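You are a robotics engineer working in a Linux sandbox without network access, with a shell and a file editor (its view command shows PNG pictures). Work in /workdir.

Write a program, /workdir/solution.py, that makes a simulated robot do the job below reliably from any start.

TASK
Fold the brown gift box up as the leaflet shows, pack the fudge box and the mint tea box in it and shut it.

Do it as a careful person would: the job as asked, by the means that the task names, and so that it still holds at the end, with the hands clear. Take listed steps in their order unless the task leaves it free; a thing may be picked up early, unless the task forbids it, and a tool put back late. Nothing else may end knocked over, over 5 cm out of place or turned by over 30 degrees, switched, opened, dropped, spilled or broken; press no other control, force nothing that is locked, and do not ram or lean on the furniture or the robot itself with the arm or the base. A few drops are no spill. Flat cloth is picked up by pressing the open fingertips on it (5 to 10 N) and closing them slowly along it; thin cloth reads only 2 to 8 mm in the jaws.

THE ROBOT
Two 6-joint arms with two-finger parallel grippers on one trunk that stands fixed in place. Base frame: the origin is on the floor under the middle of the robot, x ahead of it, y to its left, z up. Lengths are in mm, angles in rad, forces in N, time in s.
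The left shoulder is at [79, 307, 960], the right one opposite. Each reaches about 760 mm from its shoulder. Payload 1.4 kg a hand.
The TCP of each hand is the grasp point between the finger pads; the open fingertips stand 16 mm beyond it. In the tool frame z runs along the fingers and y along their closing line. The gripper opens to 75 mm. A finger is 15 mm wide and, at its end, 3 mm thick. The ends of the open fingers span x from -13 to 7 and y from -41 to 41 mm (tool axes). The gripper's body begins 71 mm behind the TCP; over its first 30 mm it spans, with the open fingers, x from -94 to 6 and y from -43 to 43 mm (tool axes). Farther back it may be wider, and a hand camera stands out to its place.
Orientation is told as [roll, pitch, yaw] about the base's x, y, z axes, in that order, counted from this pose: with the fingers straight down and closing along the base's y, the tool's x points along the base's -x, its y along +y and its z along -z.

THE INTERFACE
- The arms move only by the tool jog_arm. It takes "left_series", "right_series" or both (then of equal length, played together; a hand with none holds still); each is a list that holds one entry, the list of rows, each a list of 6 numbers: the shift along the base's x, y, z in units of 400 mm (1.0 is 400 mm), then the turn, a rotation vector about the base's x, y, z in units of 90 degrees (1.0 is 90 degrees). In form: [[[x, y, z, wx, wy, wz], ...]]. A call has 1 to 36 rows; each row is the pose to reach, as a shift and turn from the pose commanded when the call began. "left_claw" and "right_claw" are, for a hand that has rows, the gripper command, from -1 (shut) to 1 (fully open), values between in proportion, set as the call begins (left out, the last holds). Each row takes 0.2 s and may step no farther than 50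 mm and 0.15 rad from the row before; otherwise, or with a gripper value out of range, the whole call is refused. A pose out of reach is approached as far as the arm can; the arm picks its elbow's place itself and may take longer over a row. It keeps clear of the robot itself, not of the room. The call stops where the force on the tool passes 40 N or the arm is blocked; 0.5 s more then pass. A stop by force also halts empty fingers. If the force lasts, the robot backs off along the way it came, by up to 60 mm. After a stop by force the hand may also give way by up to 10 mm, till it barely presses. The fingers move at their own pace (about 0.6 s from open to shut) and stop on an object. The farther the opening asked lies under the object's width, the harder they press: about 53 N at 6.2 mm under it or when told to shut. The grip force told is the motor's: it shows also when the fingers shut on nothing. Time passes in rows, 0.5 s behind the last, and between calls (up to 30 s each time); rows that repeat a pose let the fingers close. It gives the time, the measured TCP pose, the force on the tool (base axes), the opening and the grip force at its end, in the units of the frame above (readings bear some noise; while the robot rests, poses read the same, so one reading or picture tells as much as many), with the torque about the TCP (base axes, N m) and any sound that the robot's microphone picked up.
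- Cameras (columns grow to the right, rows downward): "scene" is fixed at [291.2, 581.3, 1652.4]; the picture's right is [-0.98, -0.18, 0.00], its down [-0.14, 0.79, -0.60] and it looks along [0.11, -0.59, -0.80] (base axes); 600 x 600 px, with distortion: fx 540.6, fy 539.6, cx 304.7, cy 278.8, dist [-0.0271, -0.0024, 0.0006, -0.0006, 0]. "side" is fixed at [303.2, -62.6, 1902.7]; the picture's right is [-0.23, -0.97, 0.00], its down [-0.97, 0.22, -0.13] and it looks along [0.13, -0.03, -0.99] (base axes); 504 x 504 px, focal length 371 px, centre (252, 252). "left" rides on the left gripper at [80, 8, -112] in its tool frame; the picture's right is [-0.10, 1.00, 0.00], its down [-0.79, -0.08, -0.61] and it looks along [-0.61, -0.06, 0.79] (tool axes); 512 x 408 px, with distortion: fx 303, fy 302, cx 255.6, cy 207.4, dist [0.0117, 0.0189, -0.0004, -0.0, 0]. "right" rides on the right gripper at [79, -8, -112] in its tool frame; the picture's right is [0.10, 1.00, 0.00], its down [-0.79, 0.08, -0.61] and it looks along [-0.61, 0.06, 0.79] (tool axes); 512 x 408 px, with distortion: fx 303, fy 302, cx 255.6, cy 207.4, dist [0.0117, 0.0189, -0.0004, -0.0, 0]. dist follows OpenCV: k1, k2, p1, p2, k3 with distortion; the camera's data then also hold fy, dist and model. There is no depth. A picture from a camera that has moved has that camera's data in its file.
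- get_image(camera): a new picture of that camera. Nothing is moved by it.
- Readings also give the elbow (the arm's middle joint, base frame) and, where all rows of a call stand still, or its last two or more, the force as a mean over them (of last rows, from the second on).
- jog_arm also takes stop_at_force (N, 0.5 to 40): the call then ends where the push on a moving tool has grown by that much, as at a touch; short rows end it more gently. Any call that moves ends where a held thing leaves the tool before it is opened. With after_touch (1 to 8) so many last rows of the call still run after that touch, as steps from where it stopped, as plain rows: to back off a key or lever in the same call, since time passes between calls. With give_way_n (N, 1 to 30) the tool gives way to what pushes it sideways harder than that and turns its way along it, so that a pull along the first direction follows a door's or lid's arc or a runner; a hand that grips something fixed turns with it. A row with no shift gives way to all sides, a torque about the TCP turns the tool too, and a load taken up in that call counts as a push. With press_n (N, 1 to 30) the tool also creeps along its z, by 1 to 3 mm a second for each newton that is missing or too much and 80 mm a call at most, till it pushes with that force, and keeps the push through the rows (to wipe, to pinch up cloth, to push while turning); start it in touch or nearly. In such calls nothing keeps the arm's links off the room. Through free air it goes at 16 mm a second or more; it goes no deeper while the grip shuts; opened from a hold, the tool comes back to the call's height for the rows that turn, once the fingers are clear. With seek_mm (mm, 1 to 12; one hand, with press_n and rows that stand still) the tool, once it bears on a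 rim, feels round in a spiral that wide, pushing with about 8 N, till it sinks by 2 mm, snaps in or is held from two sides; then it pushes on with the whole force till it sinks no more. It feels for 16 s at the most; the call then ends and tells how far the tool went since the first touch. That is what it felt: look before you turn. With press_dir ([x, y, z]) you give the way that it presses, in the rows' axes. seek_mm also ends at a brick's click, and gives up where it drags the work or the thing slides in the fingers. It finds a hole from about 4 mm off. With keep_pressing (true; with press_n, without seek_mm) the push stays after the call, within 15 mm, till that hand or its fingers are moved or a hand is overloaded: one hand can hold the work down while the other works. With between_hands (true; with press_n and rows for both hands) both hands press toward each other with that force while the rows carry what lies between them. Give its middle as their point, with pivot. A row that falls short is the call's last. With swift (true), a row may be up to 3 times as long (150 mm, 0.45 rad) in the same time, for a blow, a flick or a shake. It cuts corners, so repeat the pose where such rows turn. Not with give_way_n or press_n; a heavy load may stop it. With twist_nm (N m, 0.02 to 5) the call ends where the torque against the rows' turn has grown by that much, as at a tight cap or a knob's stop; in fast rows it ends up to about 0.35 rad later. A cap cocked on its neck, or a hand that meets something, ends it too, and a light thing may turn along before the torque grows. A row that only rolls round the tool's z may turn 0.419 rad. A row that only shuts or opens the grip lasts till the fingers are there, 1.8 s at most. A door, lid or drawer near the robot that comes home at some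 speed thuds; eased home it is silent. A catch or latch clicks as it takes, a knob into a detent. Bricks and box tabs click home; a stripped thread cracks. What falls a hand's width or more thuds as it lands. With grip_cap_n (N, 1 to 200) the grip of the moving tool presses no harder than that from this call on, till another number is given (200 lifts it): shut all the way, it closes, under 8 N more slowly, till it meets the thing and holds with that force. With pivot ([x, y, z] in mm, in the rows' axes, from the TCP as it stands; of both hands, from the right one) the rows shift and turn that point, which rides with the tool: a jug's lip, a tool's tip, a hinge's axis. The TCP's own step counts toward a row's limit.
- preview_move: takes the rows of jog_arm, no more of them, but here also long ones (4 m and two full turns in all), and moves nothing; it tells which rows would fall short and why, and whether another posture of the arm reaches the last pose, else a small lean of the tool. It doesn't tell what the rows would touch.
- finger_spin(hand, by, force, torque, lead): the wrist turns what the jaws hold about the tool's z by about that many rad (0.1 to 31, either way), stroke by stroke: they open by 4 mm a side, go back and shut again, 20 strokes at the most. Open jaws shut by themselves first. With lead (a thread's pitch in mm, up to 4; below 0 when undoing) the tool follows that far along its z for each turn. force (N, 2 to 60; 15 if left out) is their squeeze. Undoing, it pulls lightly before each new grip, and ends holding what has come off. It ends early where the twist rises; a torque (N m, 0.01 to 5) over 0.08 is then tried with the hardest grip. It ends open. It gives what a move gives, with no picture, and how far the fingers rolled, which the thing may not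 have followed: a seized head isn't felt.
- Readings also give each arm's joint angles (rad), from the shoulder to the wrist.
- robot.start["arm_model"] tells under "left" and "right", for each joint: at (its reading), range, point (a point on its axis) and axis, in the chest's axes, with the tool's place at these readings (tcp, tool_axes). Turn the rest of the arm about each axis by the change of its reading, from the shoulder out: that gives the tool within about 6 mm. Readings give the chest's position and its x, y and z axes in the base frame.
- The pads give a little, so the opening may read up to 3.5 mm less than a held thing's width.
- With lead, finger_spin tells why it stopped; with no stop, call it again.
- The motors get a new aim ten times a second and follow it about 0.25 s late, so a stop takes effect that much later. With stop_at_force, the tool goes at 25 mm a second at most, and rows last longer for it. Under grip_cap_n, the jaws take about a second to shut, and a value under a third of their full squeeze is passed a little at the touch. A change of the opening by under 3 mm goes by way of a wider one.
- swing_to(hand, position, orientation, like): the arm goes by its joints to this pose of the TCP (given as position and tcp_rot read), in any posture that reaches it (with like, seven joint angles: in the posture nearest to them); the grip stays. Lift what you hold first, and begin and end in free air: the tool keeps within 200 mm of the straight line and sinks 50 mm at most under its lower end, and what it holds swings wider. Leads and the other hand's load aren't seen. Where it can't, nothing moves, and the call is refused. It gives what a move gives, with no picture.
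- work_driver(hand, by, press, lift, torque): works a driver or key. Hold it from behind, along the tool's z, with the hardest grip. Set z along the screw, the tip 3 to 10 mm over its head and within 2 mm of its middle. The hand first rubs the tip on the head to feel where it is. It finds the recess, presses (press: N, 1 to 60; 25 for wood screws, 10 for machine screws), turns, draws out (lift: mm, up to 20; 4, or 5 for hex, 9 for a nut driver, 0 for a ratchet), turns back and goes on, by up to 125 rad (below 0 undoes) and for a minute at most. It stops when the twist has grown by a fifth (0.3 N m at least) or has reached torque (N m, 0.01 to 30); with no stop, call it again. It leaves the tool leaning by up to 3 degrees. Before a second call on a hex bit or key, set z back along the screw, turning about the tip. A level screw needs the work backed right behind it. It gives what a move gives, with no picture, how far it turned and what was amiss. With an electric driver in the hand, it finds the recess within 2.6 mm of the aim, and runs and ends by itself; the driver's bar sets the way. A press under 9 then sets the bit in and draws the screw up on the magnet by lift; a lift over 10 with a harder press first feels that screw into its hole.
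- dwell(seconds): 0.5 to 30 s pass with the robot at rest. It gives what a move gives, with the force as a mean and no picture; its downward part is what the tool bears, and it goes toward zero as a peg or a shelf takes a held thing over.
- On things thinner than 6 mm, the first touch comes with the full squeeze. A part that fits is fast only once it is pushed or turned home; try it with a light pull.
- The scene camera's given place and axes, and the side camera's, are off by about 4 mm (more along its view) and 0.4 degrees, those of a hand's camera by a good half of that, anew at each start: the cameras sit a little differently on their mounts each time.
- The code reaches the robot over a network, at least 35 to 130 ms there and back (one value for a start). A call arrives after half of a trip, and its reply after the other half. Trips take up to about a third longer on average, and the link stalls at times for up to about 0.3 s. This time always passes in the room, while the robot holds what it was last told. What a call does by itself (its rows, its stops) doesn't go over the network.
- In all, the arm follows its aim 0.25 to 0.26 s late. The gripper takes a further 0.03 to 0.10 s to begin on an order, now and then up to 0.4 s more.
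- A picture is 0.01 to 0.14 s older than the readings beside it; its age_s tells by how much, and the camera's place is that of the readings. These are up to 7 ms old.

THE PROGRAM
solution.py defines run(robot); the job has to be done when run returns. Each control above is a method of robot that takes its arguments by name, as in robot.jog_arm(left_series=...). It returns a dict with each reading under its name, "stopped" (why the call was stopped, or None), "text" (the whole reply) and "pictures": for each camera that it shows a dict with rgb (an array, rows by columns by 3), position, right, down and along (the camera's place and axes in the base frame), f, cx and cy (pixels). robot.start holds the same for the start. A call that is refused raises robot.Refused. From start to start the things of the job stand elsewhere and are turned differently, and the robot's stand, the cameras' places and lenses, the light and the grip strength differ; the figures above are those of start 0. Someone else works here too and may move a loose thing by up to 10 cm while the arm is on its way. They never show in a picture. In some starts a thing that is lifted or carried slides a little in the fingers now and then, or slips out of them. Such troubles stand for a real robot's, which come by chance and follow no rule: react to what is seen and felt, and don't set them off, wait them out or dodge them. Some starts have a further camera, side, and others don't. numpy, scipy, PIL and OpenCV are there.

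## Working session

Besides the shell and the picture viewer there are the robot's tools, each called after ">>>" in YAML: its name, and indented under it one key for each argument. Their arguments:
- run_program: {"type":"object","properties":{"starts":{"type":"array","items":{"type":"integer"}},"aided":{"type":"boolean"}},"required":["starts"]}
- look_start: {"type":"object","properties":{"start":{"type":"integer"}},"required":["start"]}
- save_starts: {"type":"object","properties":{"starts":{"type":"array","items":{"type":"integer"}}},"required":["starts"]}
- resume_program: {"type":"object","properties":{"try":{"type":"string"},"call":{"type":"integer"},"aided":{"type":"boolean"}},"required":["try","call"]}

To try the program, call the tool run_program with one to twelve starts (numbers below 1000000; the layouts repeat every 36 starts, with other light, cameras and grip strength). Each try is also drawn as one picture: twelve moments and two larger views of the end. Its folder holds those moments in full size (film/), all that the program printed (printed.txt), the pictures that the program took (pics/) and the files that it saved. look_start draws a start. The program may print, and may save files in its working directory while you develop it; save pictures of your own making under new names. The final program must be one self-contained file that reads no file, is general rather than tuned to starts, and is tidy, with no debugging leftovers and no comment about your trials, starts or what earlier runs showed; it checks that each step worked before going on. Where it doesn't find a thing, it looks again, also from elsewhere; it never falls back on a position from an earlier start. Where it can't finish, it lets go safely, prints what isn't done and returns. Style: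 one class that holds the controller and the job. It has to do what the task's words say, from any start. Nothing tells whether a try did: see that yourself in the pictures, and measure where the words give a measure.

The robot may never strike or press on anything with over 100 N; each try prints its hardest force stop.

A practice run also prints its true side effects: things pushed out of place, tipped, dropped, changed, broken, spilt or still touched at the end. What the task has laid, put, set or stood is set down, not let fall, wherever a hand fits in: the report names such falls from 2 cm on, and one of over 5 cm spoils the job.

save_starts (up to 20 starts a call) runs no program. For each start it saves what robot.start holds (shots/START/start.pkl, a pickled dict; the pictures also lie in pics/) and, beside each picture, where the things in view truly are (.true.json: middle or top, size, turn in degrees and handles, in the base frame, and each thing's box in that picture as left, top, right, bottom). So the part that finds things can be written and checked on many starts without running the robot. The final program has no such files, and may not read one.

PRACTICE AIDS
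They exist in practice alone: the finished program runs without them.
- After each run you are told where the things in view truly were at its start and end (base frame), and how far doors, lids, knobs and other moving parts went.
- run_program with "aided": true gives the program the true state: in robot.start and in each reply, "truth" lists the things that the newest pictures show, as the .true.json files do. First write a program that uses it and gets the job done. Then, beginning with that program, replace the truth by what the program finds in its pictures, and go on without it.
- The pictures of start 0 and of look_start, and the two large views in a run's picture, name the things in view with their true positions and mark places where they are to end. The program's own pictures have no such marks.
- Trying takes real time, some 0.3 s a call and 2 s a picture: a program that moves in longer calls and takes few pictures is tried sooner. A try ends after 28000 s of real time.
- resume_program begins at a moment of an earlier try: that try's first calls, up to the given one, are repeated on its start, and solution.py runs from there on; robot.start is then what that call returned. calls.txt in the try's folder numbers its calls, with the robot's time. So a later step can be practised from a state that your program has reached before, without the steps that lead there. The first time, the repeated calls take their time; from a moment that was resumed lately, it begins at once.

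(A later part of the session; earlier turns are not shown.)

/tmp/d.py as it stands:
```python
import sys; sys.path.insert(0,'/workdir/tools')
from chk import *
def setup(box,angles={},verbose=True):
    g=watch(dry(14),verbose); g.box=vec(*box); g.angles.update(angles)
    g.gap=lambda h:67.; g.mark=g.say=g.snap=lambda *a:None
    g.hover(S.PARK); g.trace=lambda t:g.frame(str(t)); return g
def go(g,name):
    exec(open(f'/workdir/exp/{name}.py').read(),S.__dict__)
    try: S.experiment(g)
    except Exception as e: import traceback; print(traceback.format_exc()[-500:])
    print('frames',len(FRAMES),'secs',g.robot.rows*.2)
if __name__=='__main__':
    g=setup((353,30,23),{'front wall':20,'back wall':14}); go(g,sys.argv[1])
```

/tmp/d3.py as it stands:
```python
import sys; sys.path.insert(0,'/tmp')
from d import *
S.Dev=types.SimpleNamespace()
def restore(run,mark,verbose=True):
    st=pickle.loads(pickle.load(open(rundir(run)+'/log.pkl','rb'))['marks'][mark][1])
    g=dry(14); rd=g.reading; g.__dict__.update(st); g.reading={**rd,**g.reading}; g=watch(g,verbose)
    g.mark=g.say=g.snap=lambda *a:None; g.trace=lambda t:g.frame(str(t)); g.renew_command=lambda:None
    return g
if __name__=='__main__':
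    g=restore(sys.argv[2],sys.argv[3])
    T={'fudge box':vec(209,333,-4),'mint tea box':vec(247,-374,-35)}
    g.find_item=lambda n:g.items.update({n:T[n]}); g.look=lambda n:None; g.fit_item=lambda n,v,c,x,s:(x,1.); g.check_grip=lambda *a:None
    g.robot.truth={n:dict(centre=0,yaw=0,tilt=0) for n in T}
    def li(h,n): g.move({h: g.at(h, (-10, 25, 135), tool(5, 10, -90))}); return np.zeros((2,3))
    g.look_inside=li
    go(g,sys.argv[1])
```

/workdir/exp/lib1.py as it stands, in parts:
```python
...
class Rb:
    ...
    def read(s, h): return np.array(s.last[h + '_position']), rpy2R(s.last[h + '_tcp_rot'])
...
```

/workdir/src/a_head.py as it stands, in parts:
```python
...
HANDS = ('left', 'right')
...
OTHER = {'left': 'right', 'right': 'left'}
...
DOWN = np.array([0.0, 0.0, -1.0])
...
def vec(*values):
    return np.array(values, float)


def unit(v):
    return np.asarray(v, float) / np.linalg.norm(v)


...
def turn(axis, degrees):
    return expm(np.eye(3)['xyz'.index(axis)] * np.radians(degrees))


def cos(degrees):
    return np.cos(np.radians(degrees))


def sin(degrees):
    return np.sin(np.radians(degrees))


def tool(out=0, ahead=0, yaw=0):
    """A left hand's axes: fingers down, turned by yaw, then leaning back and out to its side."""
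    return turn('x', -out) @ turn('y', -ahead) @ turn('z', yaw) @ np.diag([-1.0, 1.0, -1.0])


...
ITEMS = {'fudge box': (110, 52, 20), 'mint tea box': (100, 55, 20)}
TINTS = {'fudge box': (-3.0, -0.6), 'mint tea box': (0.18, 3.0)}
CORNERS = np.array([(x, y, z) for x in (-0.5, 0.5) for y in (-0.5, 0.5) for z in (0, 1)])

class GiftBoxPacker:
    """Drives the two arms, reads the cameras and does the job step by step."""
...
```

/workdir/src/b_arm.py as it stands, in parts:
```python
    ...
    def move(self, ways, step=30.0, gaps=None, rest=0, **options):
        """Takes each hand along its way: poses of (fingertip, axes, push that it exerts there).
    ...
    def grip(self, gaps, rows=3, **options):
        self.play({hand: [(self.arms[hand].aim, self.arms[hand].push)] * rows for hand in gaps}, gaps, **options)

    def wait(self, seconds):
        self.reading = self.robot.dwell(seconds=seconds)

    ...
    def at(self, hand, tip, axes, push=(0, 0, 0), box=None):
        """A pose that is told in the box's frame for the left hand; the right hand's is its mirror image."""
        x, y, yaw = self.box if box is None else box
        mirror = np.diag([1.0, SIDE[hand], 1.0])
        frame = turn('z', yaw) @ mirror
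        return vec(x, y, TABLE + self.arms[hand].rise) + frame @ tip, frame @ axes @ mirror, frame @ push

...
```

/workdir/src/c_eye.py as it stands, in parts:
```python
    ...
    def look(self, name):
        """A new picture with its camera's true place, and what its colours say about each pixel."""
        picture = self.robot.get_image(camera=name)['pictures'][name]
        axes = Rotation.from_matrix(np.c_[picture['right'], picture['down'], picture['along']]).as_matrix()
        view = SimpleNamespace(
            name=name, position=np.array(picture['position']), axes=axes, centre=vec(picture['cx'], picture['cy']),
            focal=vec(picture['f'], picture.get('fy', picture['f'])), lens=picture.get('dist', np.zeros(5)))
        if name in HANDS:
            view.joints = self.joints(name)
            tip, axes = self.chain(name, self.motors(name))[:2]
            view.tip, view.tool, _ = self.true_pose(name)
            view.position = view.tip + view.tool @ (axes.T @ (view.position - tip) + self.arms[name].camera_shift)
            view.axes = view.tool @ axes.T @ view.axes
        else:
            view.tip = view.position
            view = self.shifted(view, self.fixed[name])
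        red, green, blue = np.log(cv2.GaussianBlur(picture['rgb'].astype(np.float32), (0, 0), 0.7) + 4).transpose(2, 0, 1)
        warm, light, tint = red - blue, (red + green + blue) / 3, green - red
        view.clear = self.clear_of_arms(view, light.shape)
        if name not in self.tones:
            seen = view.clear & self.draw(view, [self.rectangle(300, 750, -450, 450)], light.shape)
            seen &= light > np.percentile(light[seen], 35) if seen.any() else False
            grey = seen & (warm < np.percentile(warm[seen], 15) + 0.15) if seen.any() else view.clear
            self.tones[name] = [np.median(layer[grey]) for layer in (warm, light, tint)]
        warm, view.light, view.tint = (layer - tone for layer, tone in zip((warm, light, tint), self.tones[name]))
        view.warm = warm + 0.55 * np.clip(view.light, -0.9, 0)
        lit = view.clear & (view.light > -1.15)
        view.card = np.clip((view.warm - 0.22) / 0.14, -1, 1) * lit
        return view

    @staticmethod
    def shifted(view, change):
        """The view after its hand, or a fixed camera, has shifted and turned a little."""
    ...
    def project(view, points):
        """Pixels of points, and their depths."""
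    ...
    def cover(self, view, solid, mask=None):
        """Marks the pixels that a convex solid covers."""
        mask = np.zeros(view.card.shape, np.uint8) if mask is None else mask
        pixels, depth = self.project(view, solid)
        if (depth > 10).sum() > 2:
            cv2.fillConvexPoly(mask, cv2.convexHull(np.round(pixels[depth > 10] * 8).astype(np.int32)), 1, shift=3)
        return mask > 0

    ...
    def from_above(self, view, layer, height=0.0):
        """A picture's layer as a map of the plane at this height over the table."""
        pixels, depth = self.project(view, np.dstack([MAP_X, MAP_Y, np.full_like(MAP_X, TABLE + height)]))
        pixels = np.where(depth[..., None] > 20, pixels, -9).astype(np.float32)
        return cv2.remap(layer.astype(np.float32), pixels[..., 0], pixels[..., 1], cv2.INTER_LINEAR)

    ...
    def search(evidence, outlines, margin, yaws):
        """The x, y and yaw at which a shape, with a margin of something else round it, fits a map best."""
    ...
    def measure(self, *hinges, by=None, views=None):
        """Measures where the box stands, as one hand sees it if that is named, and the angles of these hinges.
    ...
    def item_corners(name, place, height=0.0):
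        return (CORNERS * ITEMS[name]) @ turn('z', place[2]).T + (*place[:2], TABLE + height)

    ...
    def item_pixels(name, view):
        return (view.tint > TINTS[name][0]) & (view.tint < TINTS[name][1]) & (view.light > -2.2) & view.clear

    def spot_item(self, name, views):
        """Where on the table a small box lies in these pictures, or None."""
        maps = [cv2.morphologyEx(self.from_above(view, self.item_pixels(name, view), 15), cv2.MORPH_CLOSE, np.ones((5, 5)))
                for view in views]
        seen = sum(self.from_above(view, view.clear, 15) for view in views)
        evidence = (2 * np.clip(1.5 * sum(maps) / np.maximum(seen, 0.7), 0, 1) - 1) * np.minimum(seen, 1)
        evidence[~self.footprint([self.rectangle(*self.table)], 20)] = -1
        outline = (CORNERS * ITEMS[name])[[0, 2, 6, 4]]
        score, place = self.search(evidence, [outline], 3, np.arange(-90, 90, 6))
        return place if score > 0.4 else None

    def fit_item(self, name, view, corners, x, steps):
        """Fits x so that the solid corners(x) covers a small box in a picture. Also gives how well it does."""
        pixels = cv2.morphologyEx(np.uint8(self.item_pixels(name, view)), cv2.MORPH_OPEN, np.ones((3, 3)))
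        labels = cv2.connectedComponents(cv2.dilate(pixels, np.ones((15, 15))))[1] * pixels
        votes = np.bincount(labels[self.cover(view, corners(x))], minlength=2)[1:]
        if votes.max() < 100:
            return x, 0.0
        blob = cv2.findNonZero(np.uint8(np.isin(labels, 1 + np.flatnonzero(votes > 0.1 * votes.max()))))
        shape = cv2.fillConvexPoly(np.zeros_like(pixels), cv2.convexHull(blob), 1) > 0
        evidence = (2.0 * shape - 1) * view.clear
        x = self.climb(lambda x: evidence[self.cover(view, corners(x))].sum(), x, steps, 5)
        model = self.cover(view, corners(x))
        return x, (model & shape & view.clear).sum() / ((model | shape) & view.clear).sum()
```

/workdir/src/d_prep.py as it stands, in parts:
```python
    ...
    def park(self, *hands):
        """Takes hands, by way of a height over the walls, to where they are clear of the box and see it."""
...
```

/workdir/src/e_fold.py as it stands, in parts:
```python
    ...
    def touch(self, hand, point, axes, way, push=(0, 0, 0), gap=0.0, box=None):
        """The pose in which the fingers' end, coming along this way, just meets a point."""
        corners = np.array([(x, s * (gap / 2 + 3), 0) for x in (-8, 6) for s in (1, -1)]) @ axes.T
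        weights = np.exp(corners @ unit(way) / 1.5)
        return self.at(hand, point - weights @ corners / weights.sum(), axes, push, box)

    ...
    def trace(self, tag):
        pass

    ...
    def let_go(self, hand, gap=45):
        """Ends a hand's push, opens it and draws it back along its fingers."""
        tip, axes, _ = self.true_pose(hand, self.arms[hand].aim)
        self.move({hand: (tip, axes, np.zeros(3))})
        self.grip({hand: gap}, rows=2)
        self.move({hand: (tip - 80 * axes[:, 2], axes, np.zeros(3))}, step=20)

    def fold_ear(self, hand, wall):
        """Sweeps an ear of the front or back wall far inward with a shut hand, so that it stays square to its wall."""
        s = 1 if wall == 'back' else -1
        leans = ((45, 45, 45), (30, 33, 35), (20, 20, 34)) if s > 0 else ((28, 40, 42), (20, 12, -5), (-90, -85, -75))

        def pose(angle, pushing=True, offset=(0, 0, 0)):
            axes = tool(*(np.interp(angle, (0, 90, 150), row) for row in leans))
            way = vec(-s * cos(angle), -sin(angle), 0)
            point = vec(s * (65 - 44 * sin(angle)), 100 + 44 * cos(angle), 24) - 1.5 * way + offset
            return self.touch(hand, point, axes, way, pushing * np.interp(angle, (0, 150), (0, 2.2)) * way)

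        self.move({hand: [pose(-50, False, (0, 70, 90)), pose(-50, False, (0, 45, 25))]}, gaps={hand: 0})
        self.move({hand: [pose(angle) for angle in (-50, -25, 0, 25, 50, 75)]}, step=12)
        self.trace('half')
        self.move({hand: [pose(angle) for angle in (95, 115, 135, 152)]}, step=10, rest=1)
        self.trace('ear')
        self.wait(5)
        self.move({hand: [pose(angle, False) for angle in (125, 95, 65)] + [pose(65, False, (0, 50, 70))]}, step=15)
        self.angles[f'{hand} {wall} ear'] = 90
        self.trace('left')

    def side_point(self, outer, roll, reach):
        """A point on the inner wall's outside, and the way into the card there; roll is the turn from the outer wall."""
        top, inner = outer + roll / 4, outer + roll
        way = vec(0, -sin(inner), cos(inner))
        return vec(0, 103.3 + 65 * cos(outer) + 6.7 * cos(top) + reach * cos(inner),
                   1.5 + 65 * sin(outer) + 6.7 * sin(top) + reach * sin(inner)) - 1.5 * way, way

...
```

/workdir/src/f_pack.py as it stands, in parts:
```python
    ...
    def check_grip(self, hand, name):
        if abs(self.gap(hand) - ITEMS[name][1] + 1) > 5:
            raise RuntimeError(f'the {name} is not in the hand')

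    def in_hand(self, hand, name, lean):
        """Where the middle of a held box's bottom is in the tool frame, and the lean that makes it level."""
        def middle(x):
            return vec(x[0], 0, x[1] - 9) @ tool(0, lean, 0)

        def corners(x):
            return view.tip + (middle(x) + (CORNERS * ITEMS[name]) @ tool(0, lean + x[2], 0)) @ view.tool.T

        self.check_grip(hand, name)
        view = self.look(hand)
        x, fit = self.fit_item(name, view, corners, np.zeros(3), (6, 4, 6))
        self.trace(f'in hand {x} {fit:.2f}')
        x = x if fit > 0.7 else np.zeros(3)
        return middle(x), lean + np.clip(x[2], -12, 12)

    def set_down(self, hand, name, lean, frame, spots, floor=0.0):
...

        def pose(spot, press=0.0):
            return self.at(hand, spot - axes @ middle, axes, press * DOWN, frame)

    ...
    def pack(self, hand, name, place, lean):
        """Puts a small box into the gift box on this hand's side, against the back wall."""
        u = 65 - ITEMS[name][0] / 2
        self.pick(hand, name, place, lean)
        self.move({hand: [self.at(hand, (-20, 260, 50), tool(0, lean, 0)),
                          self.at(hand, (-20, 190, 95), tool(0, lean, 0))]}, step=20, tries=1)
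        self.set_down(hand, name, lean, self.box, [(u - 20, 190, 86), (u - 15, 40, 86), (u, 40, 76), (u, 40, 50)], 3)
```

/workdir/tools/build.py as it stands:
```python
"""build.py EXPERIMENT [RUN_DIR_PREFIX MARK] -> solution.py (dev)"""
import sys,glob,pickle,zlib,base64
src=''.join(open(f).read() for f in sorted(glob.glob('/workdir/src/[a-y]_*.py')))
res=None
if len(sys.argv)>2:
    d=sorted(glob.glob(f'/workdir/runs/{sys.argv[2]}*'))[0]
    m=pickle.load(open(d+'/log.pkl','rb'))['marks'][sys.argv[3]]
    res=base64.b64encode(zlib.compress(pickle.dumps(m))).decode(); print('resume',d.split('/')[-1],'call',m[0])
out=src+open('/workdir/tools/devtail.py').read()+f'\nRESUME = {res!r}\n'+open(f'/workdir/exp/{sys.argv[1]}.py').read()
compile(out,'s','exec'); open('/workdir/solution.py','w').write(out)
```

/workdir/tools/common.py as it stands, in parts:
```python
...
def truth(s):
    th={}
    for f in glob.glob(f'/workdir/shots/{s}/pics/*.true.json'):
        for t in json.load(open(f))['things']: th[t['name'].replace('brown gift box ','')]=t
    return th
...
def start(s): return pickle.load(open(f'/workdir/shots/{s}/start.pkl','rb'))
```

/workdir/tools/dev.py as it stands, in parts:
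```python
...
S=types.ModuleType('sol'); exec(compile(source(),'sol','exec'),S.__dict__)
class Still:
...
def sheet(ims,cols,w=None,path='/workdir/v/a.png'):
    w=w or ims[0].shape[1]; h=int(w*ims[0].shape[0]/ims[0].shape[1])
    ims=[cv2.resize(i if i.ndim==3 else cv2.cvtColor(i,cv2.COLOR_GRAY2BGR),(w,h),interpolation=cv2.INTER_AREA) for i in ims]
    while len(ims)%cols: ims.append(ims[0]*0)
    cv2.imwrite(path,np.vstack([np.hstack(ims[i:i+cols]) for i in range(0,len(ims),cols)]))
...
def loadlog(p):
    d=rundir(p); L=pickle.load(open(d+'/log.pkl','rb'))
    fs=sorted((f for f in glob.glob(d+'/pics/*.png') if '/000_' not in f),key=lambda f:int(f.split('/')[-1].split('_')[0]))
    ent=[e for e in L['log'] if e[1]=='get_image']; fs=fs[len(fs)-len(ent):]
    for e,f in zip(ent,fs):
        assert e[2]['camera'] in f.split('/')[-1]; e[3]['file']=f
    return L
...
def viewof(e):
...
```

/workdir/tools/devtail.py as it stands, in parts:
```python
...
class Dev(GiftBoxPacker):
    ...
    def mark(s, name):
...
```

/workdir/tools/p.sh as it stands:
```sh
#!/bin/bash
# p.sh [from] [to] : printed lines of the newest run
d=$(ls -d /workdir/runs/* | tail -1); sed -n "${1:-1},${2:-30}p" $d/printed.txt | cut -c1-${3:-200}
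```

>>> resume_program:
  try: "044_start14"
  call: 313
  aided: true

```text
start 14: the program ran to its end; ended at 533 s after 14 calls; force stops 0; side effects: none; picture: runs/045_start14/film.png
truly, at the start (base frame, mm): brown gift box middle [305.0, -44.0, 741.0], turned -75.0 degrees; fudge box middle [209.0, 333.0, 750.0], turned -4.0 degrees; brown gift box inside top [309.0, -43.0, 743.0], turned -75.0 degrees; mint tea box middle [247.0, -374.0, 750.0], turned 145.0 degrees; brown gift box left outer wall middle [268.0, 87.0, 741.0], turned to 0.0 degrees (shut 90.0, open 0.0); brown gift box left back ear middle [362.0, 105.0, 741.0], turned to 0.0 degrees (shut 90.0, open 0.0); brown gift box left wall top middle [259.0, 122.0, 741.0], turned to 0.0 degrees (shut 90.0, open 0.0); brown gift box left inner wall middle [249.0, 156.0, 741.0], turned to 0.0 degrees (shut 90.0, open 0.0); brown gift box back wall middle [398.0, -18.0, 741.0], turned to -0.0 degrees (shut 90.0, open 0.0); brown gift box left front ear middle [179.0, 55.0, 741.0], turned to -0.0 degrees (shut 90.0, open 0.0); brown gift box left lid wing middle [459.0, 119.0, 741.0], turned to 0.0 degrees (shut 90.0, open 0.0); brown gift box right front ear middle [247.0, -193.0, 741.0], turned to -0.0 degrees (shut 90.0, open 0.0); brown gift box right outer wall middle [341.0, -175.0, 741.0], turned to 0.0 degrees (shut 90.0, open 0.0); brown gift box right wall top middle [351.0, -210.0, 741.0], turned to 0.0 degrees (shut 90.0, open 0.0); brown gift box front wall middle [212.0, -70.0, 741.0], turned to 0.0 degrees (shut 90.0, open 0.0); brown gift box lid middle [489.0, 7.0, 741.0], turned to -0.0 degrees (shut 90.0, open 0.0)
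truly, at the end (base frame, mm): brown gift box middle [425.0, 5.0, 741.0], turned -96.0 degrees; fudge box middle [209.0, 333.0, 750.0], turned -4.0 degrees; brown gift box inside top [429.0, 4.0, 743.0], turned -96.0 degrees; mint tea box middle [247.0, -374.0, 750.0], turned 145.0 degrees; brown gift box right lid wing middle [483.0, -118.0, 870.0], turned to 0.0 degrees (shut 90.0, open 0.0); box leaflet middle [629.0, -363.0, 873.0], turned -96.0 degrees; brown gift box left front ear middle [400.0, 108.0, 773.0], turned to 89.6 degrees (shut 90.0, open 0.0); brown gift box right wall top middle [416.0, -95.0, 807.0], turned to 79.5 degrees (shut 90.0, open 0.0); brown gift box right outer wall middle [415.0, -98.0, 774.0], turned to 89.7 degrees (shut 90.0, open 0.0); brown gift box right inner wall middle [416.0, -91.0, 776.0], turned to 99.8 degrees (shut 90.0, open 0.0); brown gift box left wall top middle [435.0, 104.0, 807.0], turned to 81.8 degrees (shut 90.0, open 0.0); brown gift box left outer wall middle [435.0, 108.0, 774.0], turned to 89.6 degrees (shut 90.0, open 0.0); brown gift box left inner wall middle [435.0, 101.0, 775.0], turned to 97.5 degrees (shut 90.0, open 0.0); brown gift box left back ear middle [471.0, 101.0, 774.0], turned to 89.6 degrees (shut 90.0, open 0.0); brown gift box front wall middle [362.0, 11.0, 774.0], turned to 90.3 degrees (shut 90.0, open 0.0); brown gift box left lid wing middle [505.0, 114.0, 870.0], turned to 1.0 degrees (shut 90.0, open 0.0)
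truly, parts that move: brown gift box left outer wall turns from 90 (shut) to 0 (open) degrees: 0 at the start, 0 to 90.5 on the way, 89.6 at the end; brown gift box left back ear turns from 90 (shut) to 0 (open) degrees: 0 at the start, 0 to 90.1 on the way, 89.6 at the end; brown gift box left wall top turns from 90 (shut) to 0 (open) degrees: 0 at the start, 0 to 82.9 on the way, 81.8 at the end; brown gift box left inner wall turns from 90 (shut) to 0 (open) degrees: 0 at the start, 0 to 130.3 on the way, 97.5 at the end; brown gift box back wall turns from 90 (shut) to 0 (open) degrees: -0 at the start, -0 to 87.7 on the way, 87.7 at the end; brown gift box left front ear turns from 90 (shut) to 0 (open) degrees: -0 at the start, -0 to 90.1 on the way, 89.6 at the end; brown gift box left lid wing turns from 90 (shut) to 0 (open) degrees: 0 at the start, 0 to 1 on the way, 1 at the end; brown gift box right front ear turns from 90 (shut) to 0 (open) degrees: -0 at the start, -0 to -0 on the way, -0 at the end
(np.float64(155.0), np.float64(830.0), np.float64(-595.0), np.float64(630.0)) [ 558.8 -141.3   -6.5]
fudge box [240. 335.  -6.]
mint tea box [ 240. -370.  -36.]
#325 item [203.9 342.9  -9.1] 0.79 L[-203  305   77] e[-3 -2  0] a1 F[0 0 1] g75.3 R[-17 357 190] e[-2  0  0] a0 F[-1  0  0] g74.9 |  box[425, 5, 741]-6/0
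#327 item [245.7 328.7 -45.2] 0.51 L[-238  310   77] e[-2 -1  0] a1 F[0 0 1] g75.3 R[-17 357 190] e[-2  0  0] a0 F[-1 -1  0] g74.9 |  box[425, 5, 741]-6/0
Traceback (most recent call last):
  File "solution.py", line 1254, in run
    try: experiment(g)
         ~~~~~~~~~~^^^
  File "solution.py", line 1269, in experiment
    g.store(hand, name, vec(420, SIDE[hand] * 400, 0)); tr()
    ~~~~~~~^^^^^^^^^^^^^^^^^^^^^^^^^^^^^^^^^^^^^^^^^^^
  File "solution.py", line 1165, in store
    self.pick(hand, name, *grasp)
    ~~~~~~~~~^^^^^^^^^^^^^^^^^^^^
  File "solution.py", line 1113, in pick
    raise RuntimeError(f'the {name} is no longer where it was')
RuntimeError: the fudge box is no longer where it was

#327 died L[-238  310   77] e[-2 -1  0] a1 F[0 0 1] g75.3 R[-17 357 190] e[-2  0  0] a0 F[-1 -1  0] g74.9 |  box[425, 5, 741]-6/0
```

```bash
cd /workdir && python3 tools/show.py last '.' 4 330 1 no
```

```text
045_start14 10
```

View /workdir/v/a.png

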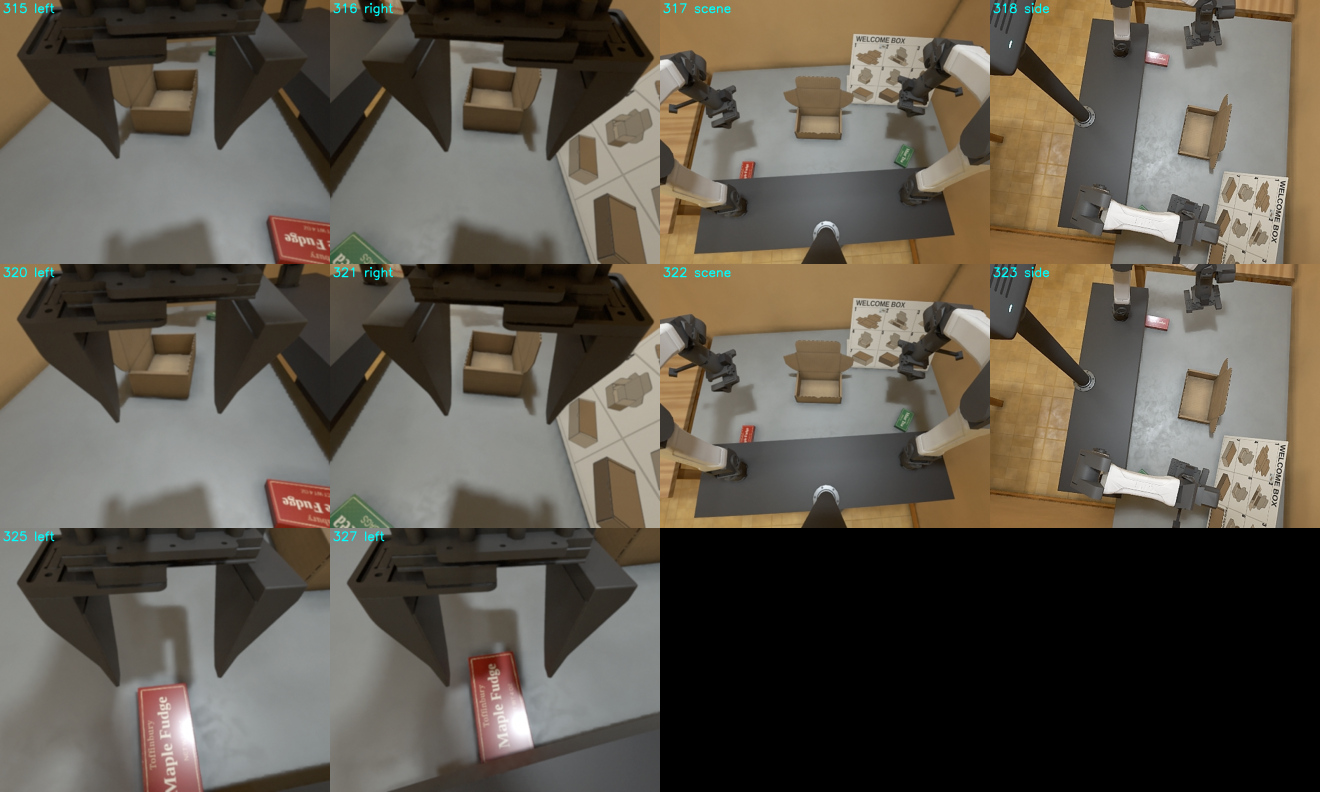

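```bash
cd /workdir && python3 - <<'E'
p='src/a_head.py'; s=open(p).read()
s=s.replace("TINTS = {'fudge box': (-3.0, -0.6), 'mint tea box': (0.18, 3.0)}\n","")
open(p,'w').write(s)
p='src/c_eye.py'; s=open(p).read()
s=s.replace("""        view.warm = warm + 0.55""","""        colour = np.minimum(view.light + 2.4, 1)
        view.items = dict(zip(ITEMS, ((-2 * view.tint - np.maximum(warm, 0)) * colour > 0.16, view.tint * colour > 0.11)))
        view.warm = warm + 0.55""")
i=s.index("    @staticmethod\n    def item_pixels"); j=s.index("    def spot_item")
s=s[:i]+s[j:]
s=s.replace("self.from_above(view, self.item_pixels(name, view), 15)","self.from_above(view, view.items[name] & view.clear, 15)")
s=s.replace("np.uint8(self.item_pixels(name, view))","np.uint8(view.items[name] & view.clear)")
s=s.replace("""        evidence = (2.0 * shape - 1) * view.clear
""","""        known = view.clear & (shape | (view.light < 0.35))
        evidence = (2.0 * shape - 1) * known
""").replace("return x, (model & shape & view.clear).sum() / ((model | shape) & view.clear).sum()","return x, (model & shape & known).sum() / ((model | shape) & known).sum()")
open(p,'w').write(s)
E
cat > /tmp/m.py <<'E'
import sys,re; sys.path.insert(0,'/workdir/tools')
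from chk import *
L=loadlog(sys.argv[1]); ims=[]
for e in L['log']:
    if e[1]!='get_image' or not re.search(sys.argv[2],f"{e[0]}_{e[2]['camera']}"): continue
    g,v=viewof(e); im=v.rgb[...,::-1].astype(float)*.7
    im[v.items['fudge box']]+=(80,0,120); im[v.items['mint tea box']]+=(0,120,0); im[~v.clear]+=(90,0,0); im[v.light>.35]+=(0,60,60); im=im.clip(0,255).astype(np.uint8)
    for n,p in g.items.items():
        if v.name in S.HANDS:
            x,f=g.fit_item(n,v,lambda x:g.item_corners(n,x),p,(16,16,8))
            if f: print(e[0],n,p,x,round(f,2)); cv2.drawContours(im,cv2.findContours(np.uint8(g.cover(v,g.item_corners(n,x))),0,1)[0],-1,(255,255,0),1)
    ims.append(cv2.resize(im,(512,408)))
sheet(ims,3,430)
E
python3 /tmp/m.py 045 '32'
```

```text
320 fudge box [240. 335.  -6.] [208. 337.  -3.] 0.99
325 fudge box [240. 335.  -6.] [207.9 338.9  -5.1] 0.97
327 fudge box [203.9 342.9  -9.1] [202.7 339.8  -4.2] 0.92
```

View /workdir/v/a.png

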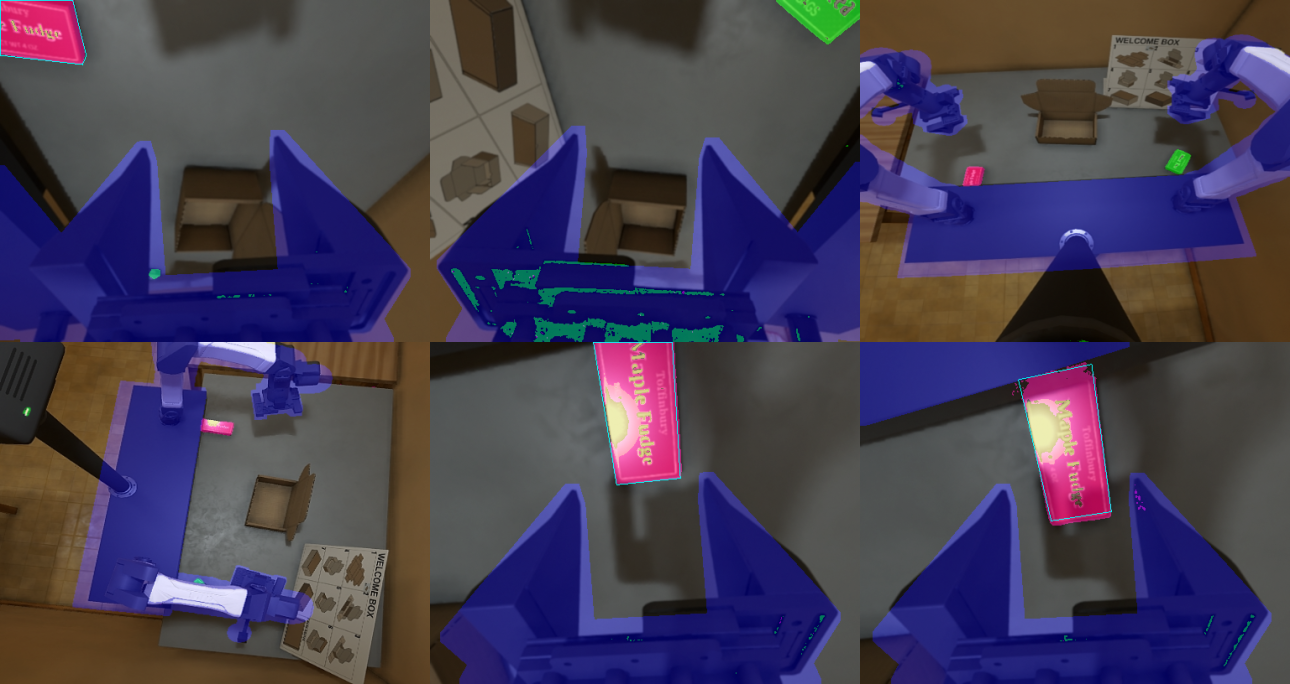

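```bash
cd /workdir && sed -i 's/colour = np.minimum(view.light + 2.4, 1)/colour = np.clip(view.light + 2.4, 0, 1)/' src/c_eye.py && cat > /tmp/sp.py <<'E'
import sys; sys.path.insert(0,'/workdir/tools')
from dev import *
for s in range(36):
    st=start(s); g=S.GiftBoxPacker(Still(st)); th=truth(s); g.table=(150,850,-600,650); out=''
    V=[g.look(c) for c in st['pictures'] if c!='side']
    for n in S.ITEMS:
        p=g.spot_item(n,V); t=th[n]
        if p is None: out+=f' {n[0]} None'; continue
        e=p-(*t['centre'][:2],t['yaw']); e[2]=(e[2]+90)%180-90
        if np.abs(e).max()>13: out+=f' {n[0]} {e}'
    if out: print(s,out)
E
python3 /tmp/sp.py; python3 tools/build.py k1 044 sides
```

```text
0  m [ 6. 22. -5.]
1  m None
3  m [-20. -14.   1.]
5  m [-11.  14.   2.]
6  f [  6. -15.  -6.] m [-2. -7. 14.]
7  m [-23. -17.   0.]
8  m [  4. -19.  -7.]
9  m [23.  8. 81.]
10  m [20.  9.  5.]
11  m [-10. -14.  -1.]
17  m None
19  m [ 4. 16. -7.]
22  f [-4. 14. 18.] m [ 7. 20.  5.]
25  m [ -1. -14.   1.]
29  f [  3.  -1. -14.]
30  m [ 14.   1. -10.]
31  f [ -7. -22.  16.]
32  m [ -1. -16.  -6.]
33  m [11. 19.  5.]
resume 044_start14 call 313
```

>>> resume_program:
  try: "044_start14"
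  call: 313
  aided: true

```text
start 14: the program ran to its end; ended at 625 s after 68 calls; force stops 0; side effects: none; picture: runs/046_start14/film.png
truly, at the start (base frame, mm): brown gift box middle [305.0, -44.0, 741.0], turned -75.0 degrees; fudge box middle [209.0, 333.0, 750.0], turned -4.0 degrees; brown gift box inside top [309.0, -43.0, 743.0], turned -75.0 degrees; mint tea box middle [247.0, -374.0, 750.0], turned 145.0 degrees; brown gift box left outer wall middle [268.0, 87.0, 741.0], turned to 0.0 degrees (shut 90.0, open 0.0); brown gift box left back ear middle [362.0, 105.0, 741.0], turned to 0.0 degrees (shut 90.0, open 0.0); brown gift box left wall top middle [259.0, 122.0, 741.0], turned to 0.0 degrees (shut 90.0, open 0.0); brown gift box left inner wall middle [249.0, 156.0, 741.0], turned to 0.0 degrees (shut 90.0, open 0.0); brown gift box back wall middle [398.0, -18.0, 741.0], turned to -0.0 degrees (shut 90.0, open 0.0); brown gift box left front ear middle [179.0, 55.0, 741.0], turned to -0.0 degrees (shut 90.0, open 0.0); brown gift box left lid wing middle [459.0, 119.0, 741.0], turned to 0.0 degrees (shut 90.0, open 0.0); brown gift box right front ear middle [247.0, -193.0, 741.0], turned to -0.0 degrees (shut 90.0, open 0.0); brown gift box right outer wall middle [341.0, -175.0, 741.0], turned to 0.0 degrees (shut 90.0, open 0.0); brown gift box right wall top middle [351.0, -210.0, 741.0], turned to 0.0 degrees (shut 90.0, open 0.0); brown gift box front wall middle [212.0, -70.0, 741.0], turned to 0.0 degrees (shut 90.0, open 0.0); brown gift box lid middle [489.0, 7.0, 741.0], turned to -0.0 degrees (shut 90.0, open 0.0)
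truly, at the end (base frame, mm): brown gift box middle [427.0, 6.0, 741.0], turned -96.0 degrees; fudge box middle [439.0, 49.0, 753.0], turned -6.0 degrees; brown gift box inside top [431.0, 6.0, 743.0], turned -96.0 degrees; mint tea box middle [435.0, -35.0, 753.0], turned 174.0 degrees; brown gift box right lid wing middle [484.0, -116.0, 870.0], turned to 0.0 degrees (shut 90.0, open 0.0); box leaflet middle [629.0, -363.0, 873.0], turned -96.0 degrees; brown gift box right wall top middle [417.0, -93.0, 807.0], turned to 79.4 degrees (shut 90.0, open 0.0); brown gift box left lid wing middle [508.0, 115.0, 870.0], turned to 1.0 degrees (shut 90.0, open 0.0); brown gift box left wall top middle [438.0, 106.0, 807.0], turned to 81.8 degrees (shut 90.0, open 0.0); brown gift box right outer wall middle [417.0, -97.0, 774.0], turned to 89.7 degrees (shut 90.0, open 0.0); brown gift box left front ear middle [403.0, 110.0, 773.0], turned to 89.6 degrees (shut 90.0, open 0.0); brown gift box right inner wall middle [417.0, -89.0, 776.0], turned to 99.8 degrees (shut 90.0, open 0.0); brown gift box right back ear middle [453.0, -97.0, 774.0], turned to 89.6 degrees (shut 90.0, open 0.0); brown gift box left outer wall middle [438.0, 109.0, 774.0], turned to 89.6 degrees (shut 90.0, open 0.0); brown gift box left inner wall middle [437.0, 102.0, 775.0], turned to 97.5 degrees (shut 90.0, open 0.0); brown gift box left back ear middle [474.0, 102.0, 774.0], turned to 89.6 degrees (shut 90.0, open 0.0)
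truly, parts that move: brown gift box left outer wall turns from 90 (shut) to 0 (open) degrees: 0 at the start, 0 to 89.6 on the way, 89.6 at the end; brown gift box left back ear turns from 90 (shut) to 0 (open) degrees: 0 at the start, 0 to 89.6 on the way, 89.6 at the end; brown gift box left wall top turns from 90 (shut) to 0 (open) degrees: 0 at the start, 0 to 81.8 on the way, 81.8 at the end; brown gift box left inner wall turns from 90 (shut) to 0 (open) degrees: 0 at the start, 0 to 97.5 on the way, 97.5 at the end; brown gift box back wall turns from 90 (shut) to 0 (open) degrees: -0 at the start, -0 to 87.7 on the way, 87.7 at the end; brown gift box left front ear turns from 90 (shut) to 0 (open) degrees: -0 at the start, -0 to 89.6 on the way, 89.6 at the end; brown gift box left lid wing turns from 90 (shut) to 0 (open) degrees: 0 at the start, 0 to 1 on the way, 1 at the end; brown gift box right front ear turns from 90 (shut) to 0 (open) degrees: -0 at the start, -0 to 89.6 on the way, 89.6 at the end
.9 |  box[425, 5, 741]-6/0
#332 down L[-47 389  11] e[3 0 1] a1 F[0 0 4] g51.6 R[-16 357 190] e[0 0 0] a0 F[-1 -1 -1] g74.9 |  box[425, 5, 741]-6/0
   T fudge box [426.0, 394.0, 750.0] 1.0 0
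   T mint tea box [247.0, -374.0, 750.0] 145.0 0
#336 item [427.5 401.5   1.5] 0.98 L[-86 384  66] e[-7 -2 -4] a2 F[1 0 0] g74.5 R[-15 357 191] e[0 0 1] a0 F[ 0  0 -1] g74.9 |  box[425, 5, 741]-6/0
#338 gripped L[-37 391   9] e[-1  0  0] a0 F[0 0 1] g51.8 R[-15 357 191] e[0 0 1] a0 F[ 0  0 -1] g74.9 |  box[425, 5, 741]-6/0
#341 in hand [-5.2 -3.4  6.8] 0.78 L[-23 189  90] e[-3 -1 -5] a1 F[ 1 -1 -2] g51.8 |  box[425, 5, 741]-6/0
#343 down L[ 8 42 19] e[-6  2  3] a1 F[-2  1  6] g51.8 |  box[426, 4, 741]-6/0
#347 inside [436.9  48.9  -6.1] 0.91 L[-11  26 136] e[-1  1  1] a0 F[-3  2 -2] g74.8 |  box[425, 8, 741]-7/0
[-50.4  14.    0. ] [60.3 67.6 20. ]
   T fudge box [438.0, 50.0, 753.0] -7.0 0
   T mint tea box [247.0, -374.0, 750.0] 145.0 0
#352 EST 0.43 [427.1  11.5  -6.9] d[-1.1  2.7 -1.6]  |  box[425, 8, 741]-7/0
#354 item [ 242.9 -375.1  -35.1] 0.93 L[-89 337 190] e[-2  3  0] a1 F[-3 -1  0] g74.8 R[-138  404   79] e[-3 -1  0] a1 F[1 0 0] g74.9 |  box[425, 8, 741]-7/0
#356 gripped L[-89 338 190] e[-1  3  0] a1 F[-2  0 -1] g74.8 R[-137  406    9] e[-1  0  0] a0 F[0 0 1] g53.1 |  box[425, 8, 741]-7/0
#359 in hand [ 0.  -4.5  4.5] 0.98 L[-89 338 190] e[-1  3  0] a1 F[-1 -1 -1] g74.8 R[ 46 408  41] e[ 3 -1  1] a1 F[-3  0  0] g53.1 |  box[425, 8, 741]-7/0
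#361 down L[-88 338 190] e[0 4 0] a1 F[-2 -1 -1] g74.8 R[ 39 409  14] e[-2  0  1] a0 F[0 0 5] g53.1 |  box[425, 8, 741]-7/0
   T fudge box [438.0, 50.0, 753.0] -7.0 0
   T mint tea box [421.0, -399.0, 750.0] -180.0 0
#365 item [ 425.4 -400.6    0.4] 0.97 L[-88 338 190] e[0 4 0] a0 F[-2 -1  0] g74.8 R[  2 414  68] e[-6  0 -2] a1 F[0 0 1] g75.1 |  box[425, 8, 741]-7/0
#367 gripped L[-88 337 190] e[0 3 0] a1 F[-1 -1  0] g74.8 R[ 44 410   7] e[-4  0 -2] a1 F[0 0 1] g53.3 |  box[425, 8, 741]-7/0
#370 in hand [-5.2  0.   0. ] 0.70 R[-19 187  93] e[ 1 -3 -2] a1 F[-1  2  0] g53.3 |  box[425, 8, 741]-7/0
#372 down R[16 41 14] e[-4  1  2] a1 F[-2  0  5] g53.3 |  box[427, 7, 741]-6/0
#376 inside [434. -28.  -6.] 0.92 R[-10  25 136] e[0 0 1] a1 F[-2  4  0] g75.4 |  box[427, 6, 741]-6/0
[-38.8 -66.6   0. ] [ 62. -10.  20.]
   T fudge box [439.0, 49.0, 753.0] -6.0 0
   T mint tea box [435.0, -35.0, 753.0] 174.0 0
#381 EST 0.44 [429.1   9.3  -5.9] d[ 2.  -2.2  1. ]  |  box[427, 6, 741]-6/0
== packed call 381 t=625  box[427, 6, 741]-6/0
```

```bash
cd /workdir && python3 /tmp/m.py 046 '341|370|347|376|359|336' | head -3; tools/p.sh 4 9 120
```

```text
336 fudge box [420. 400.   0.] [427.5 401.5   1.5] 0.98
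370 fudge box [436.9  48.9  -6.1] [439.  63. -13.] 0.83
376 fudge box [436.9  48.9  -6.1] [445.  65.  -7.] 0.76
#325 item [200.2 339.2  -5.8] 0.89 L[-232  303   77] e[-3 -1  0] a1 F[0 0 1] g75.3 R[-17 357 190] e[-2  0  0] a0 F[-1  0
#327 gripped L[-259  308    8] e[-2  0 -1] a0 F[0 0 0] g51.6 R[-17 357 190] e[-2  0  0] a0 F[-1  0 -1] g74.9 |  box[425,
#330 in hand [ 5.8 -0.2 -0.2] 0.98 L[-41 390  37] e[ 3  1 -3] a1 F[-4 -1  0] g51.6 R[-16 357 190] e[-1  0  0] a0 F[ 0 -1
#332 down L[-47 389  11] e[3 0 1] a1 F[0 0 4] g51.6 R[-16 357 190] e[0 0 0] a0 F[-1 -1 -1] g74.9 |  box[425, 5, 741]-6/0
   T fudge box [426.0, 394.0, 750.0] 1.0 0
   T mint tea box [247.0, -374.0, 750.0] 145.0 0
```

View /workdir/v/a.png

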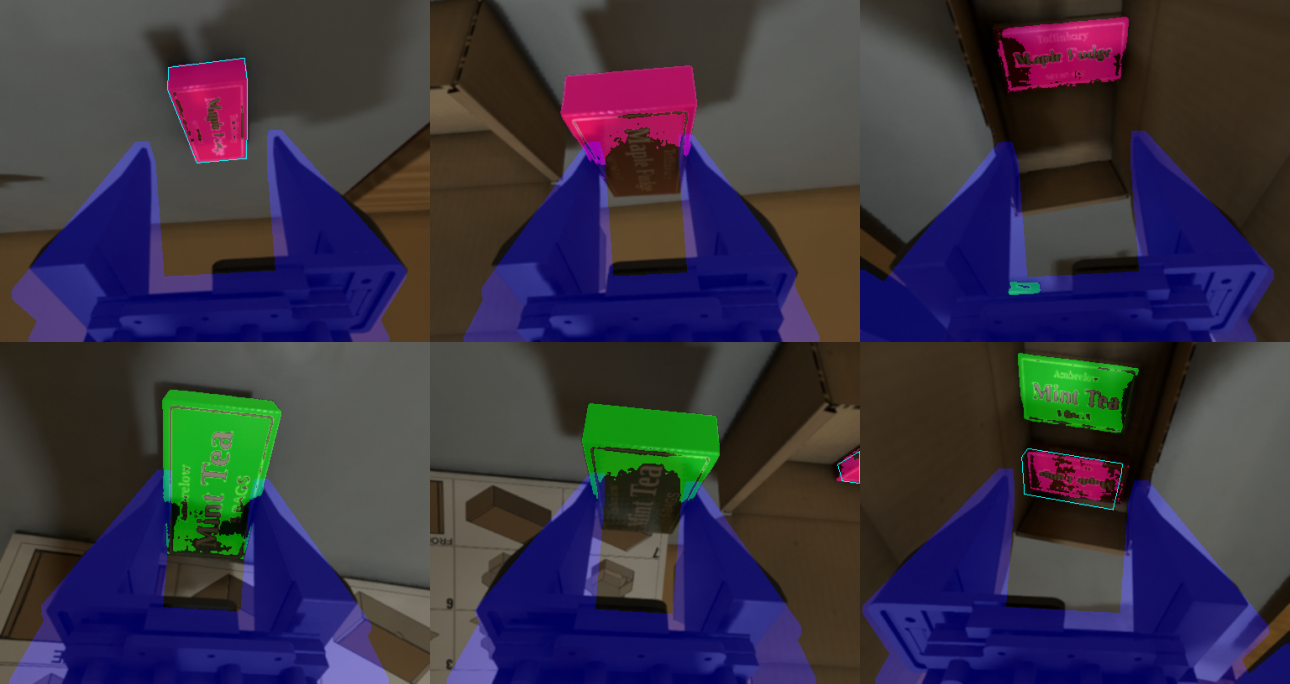

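```bash
cd /workdir && python3 - <<'E'
p='src/c_eye.py'; s=open(p).read()
s=s.replace("""        colour = np.clip(view.light + 2.4, 0, 1)
        view.items = dict(zip(ITEMS, ((-2 * view.tint - np.maximum(warm, 0)) * colour > 0.16, view.tint * colour > 0.11)))
""","""        colour = np.clip(view.light + 2.4, 0, 1)
        view.items = dict(zip(ITEMS, ((-2 * view.tint - np.clip(warm, 0, 1.1)) * colour > 0.16, view.tint * colour > 0.11)))
""")
open(p,'w').write(s)
p='src/f_pack.py'; s=open(p).read()
i=s.index("    def in_hand"); j=s.index("        def pose(spot, press=0.0):")
s=s[:i]+'''    def in_hand(self, hand, name, axes):
        """How far the middle of a held box's bottom lies from the fingertips, as its near end shows."""
        def corners(x):
            return view.tip + (CORNERS * ITEMS[name] + (x[0], 0, x[1] - 9)) @ axes @ view.tool.T

        self.check_grip(hand, name)
        view = self.look(hand)
        view.clear[int(self.project(view, view.tip)[0][1]) - 30:] = False
        x, fit = self.fit_item(name, view, corners, np.zeros(2), (6, 4))
        self.trace(f'in hand {x} {fit:.2f}')
        return vec(x[0], 0, x[1]) * (fit > 0.7) - (0, 0, 9)

    def set_down(self, hand, name, lean, frame, spots, floor=0.0):
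        """Carries the held box by way of these spots in a frame, lowers it till it bears and lets go."""
        axes = tool(0, lean, 0)
        middle = self.in_hand(hand, name, axes)

'''+s[j:]
s=s.replace("spot - axes @ middle","spot - middle").replace("(u - 15, 40, 86), (u, 40, 76)","(u - 15, 40, 88), (u, 40, 80)")
open(p,'w').write(s)
p='src/e_fold.py'; s=open(p).read()
i=s.index("    def fold_ear"); j=s.index("    def side_point")
s=s[:i]+'''    def sweep(self, hand, hinge, leans, force, far):
        """Sweeps a flap far inward about an upright hinge with a shut hand, so that it comes to rest square."""
        s = np.sign(hinge[0])

        def pose(angle, pushing=True, offset=(0, 0, 0)):
            axes = tool(*(np.interp(angle, (0, 90, 150), row) for row in leans))
            way = vec(-s * cos(angle), -sin(angle), 0)
            point = hinge + 44 * vec(-s * sin(angle), cos(angle), 0) - 1.5 * way + offset
            return self.touch(hand, point, axes, way, pushing * np.interp(angle, (0, 150), (0, force)) * way)

        self.move({hand: [pose(-50, False, (0, 70, 90)), pose(-50, False, (0, 45, 25))]}, gaps={hand: 0})
        self.move({hand: [pose(angle) for angle in (-50, -25, 0, 25, 50, 75)]}, step=12)
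        self.trace('half')
        self.move({hand: [pose(angle) for angle in np.linspace(95, far, 4)]}, step=10, rest=1)
        self.trace('far')
        self.wait(5)
        self.move({hand: [pose(angle, False) for angle in (125, 95, 65)] + [pose(65, False, (0, 50, 70))]}, step=15)
        self.trace('left')

    def fold_ear(self, hand, wall):
        if wall == 'back':
            self.sweep(hand, vec(65, 100, 24), ((45, 45, 45), (30, 33, 35), (20, 20, 34)), 2.2, 152)
        else:
            self.sweep(hand, vec(-65, 100, 24), ((28, 40, 42), (20, 12, -5), (-90, -85, -75)), 2.2, 152)
        self.angles[f'{hand} {wall} ear'] = 90

'''+s[j:]
open(p,'w').write(s)
E
cat > src/g_lid.py <<'E'

    # ------------------------------------------------------------------ the lid

    @staticmethod
    def flap_frame(lid, flap):
        """Where the tuck flap's hinge is and how the flap is turned; lid is the lid's tilt from upright."""
        return vec(66.3, 0, 66.5) + turn('y', -lid) @ vec(0, 0, 124.3), turn('y', -lid - flap)

    def flap_grip(self, hand, flap=0.0, back=0.0, press=0.0):
        hinge, rotation = self.flap_frame(-2, flap)
        axes = rotation @ tool(45, 0, -90)
        return self.at(hand, hinge + rotation @ vec(0, 15, 24) - back * axes[:, 2], axes, press * DOWN)

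    def hold_lid(self, hand):
        """Grips the upright lid by its tuck flap and presses the box down through it."""
        self.move({hand: [self.at(hand, (30, 220, 290), tool(35, 0, -90)), self.flap_grip(hand, back=75)]}, gaps={hand: 60})
        self.move({hand: self.flap_grip(hand)}, step=15)
        self.grip({hand: 0}, rows=4)
        self.move({hand: self.flap_grip(hand, press=11)})
        self.trace('lid held')

    def fold_wing(self, hand):
        self.sweep(hand, vec(69, 92, 138), ((55, 55, 55), (15, 25, 35), (10, 15, 25)), 4.5, 145)
        self.angles[hand + ' lid wing'] = 85

    def bend_flap(self, hand):
        """Bends the tuck flap that this hand grips forward, but only so far that it keeps its spring."""
        self.move({hand: [self.flap_grip(hand, flap, press=6) for flap in range(0, 101, 20)]}, step=12, rest=2)
        self.trace('bent')
        self.wait(2)
        self.move({hand: [self.flap_grip(hand, flap) for flap in (80, 65, 52)]}, step=15)
        self.angles['tuck flap'] = 52
        self.let_go(hand)
        self.trace('flap')

    def tuck_in(self):
        def on_flap(lid, flap, force=0.0, off=0.0, reach=42):
            hinge, rotation = self.flap_frame(lid, flap)
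            way = -rotation[:, 0]
            point = hinge + rotation @ vec(1.5 + off, -10, reach)
            return self.touch('right', point, tool(35, np.interp(lid, (0, 60), (20, 32)), -90), way,
                              force * unit(vec(66.3, -10, 66.5) - point))

        def behind(off, up=0.0, force=0.0):
            return self.at('left', (76 + off, 5, 48 + up), tool(35, 0, -90), (-force, 0, 0))

        self.move({'right': [on_flap(-2, 52, 0, 60), on_flap(-2, 52, 0, 15)]}, gaps={'right': 0})
        for stages in (((-2, 52), (8, 57, 0.5), (18, 61, 1)), ((30, 65, 1.3), (42, 68, 1.6))):
            self.move({'right': [on_flap(*stage) for stage in stages]}, step=8, rest=1)
            self.trace(f'lid {stages[-1]}')
        self.move({'left': [self.at('left', (60, 200, 200), tool(35, 0, -90)), behind(18, 70), behind(15)]}, gaps={'left': 0})
        self.move({'left': behind(0)}, step=6)
        self.trace('behind')
        for stages in (((45, 80, 3), (48, 95, 5)), ((50, 105, 6), (52, 113, 7)), ((58, 113, 7), (63, 113, 7)), ((68, 111, 6), (70, 108, 5))):
            self.move({'right': [on_flap(*stage) for stage in stages], 'left': [behind(0, 0, 0.7 * stage[2] - 1) for stage in stages]},
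                      step=6, rest=1)
            self.trace(f'lid {stages[-1]}')
        self.move({'right': [on_flap(69, 100), on_flap(69, 100, 0, 20)], 'left': [behind(0), behind(10)]}, step=8, rest=1)
        self.trace('off')
E
cat > exp/l1.py <<'E'
def experiment(g):
    Dev.only = 'lid|tuck'; Dev.fine = 0
    for hand in HANDS:
        g.hold_lid(OTHER[hand])
        g.fold_wing(hand)
        g.park(hand)
        if hand == 'left':
            g.let_go('right'); g.park('right'); g.measure()
    g.mark('wings')
    g.bend_flap('left')
    g.park(); g.measure('lid', 'tuck flap')
    g.mark('flap')
E
sed -i "s/    go(g,sys.argv\[1\])/    go(g,sys.argv[1])\n    if len(sys.argv)>4: render(views=((-70,20),),w=320,cols=4)/" /tmp/d3.py; python3 /tmp/d3.py l1 046 packed r
```

```text
Traceback (most recent call last):
  File "/tmp/d.py", line 9, in go
    try: S.experiment(g)
         ~~~~~~~~~~~~^^^
  File "<string>", line 4, in experiment
  File "sol", line 1220, in hold_lid
  File "sol", line 236, in move
RuntimeError: the right arm cannot reach [ 436. -213. 1030.]

frames 0 secs 0.0Traceback (most recent call last):
  File "/tmp/d3.py", line 17, in <module>
    if len(sys.argv)>4: render(views=((-70,20),),w=320,cols=4)
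                        ~~~~~~^^^^^^^^^^^^^^^^^^^^^^^^^^^^^^^^
  File "/workdir/tools/chk.py", line 88, in render
    sheet(ims,cols,path=path)
    ~~~~~^^^^^^^^^^^^^^^^^^^^
  File "/workdir/tools/dev.py", line 12, in sheet
    w=w or ims[0].shape[1]; h=int(w*ims[0].shape[0]/ims[0].shape[1])
           ~~~^^^
IndexError: list index out of range
```

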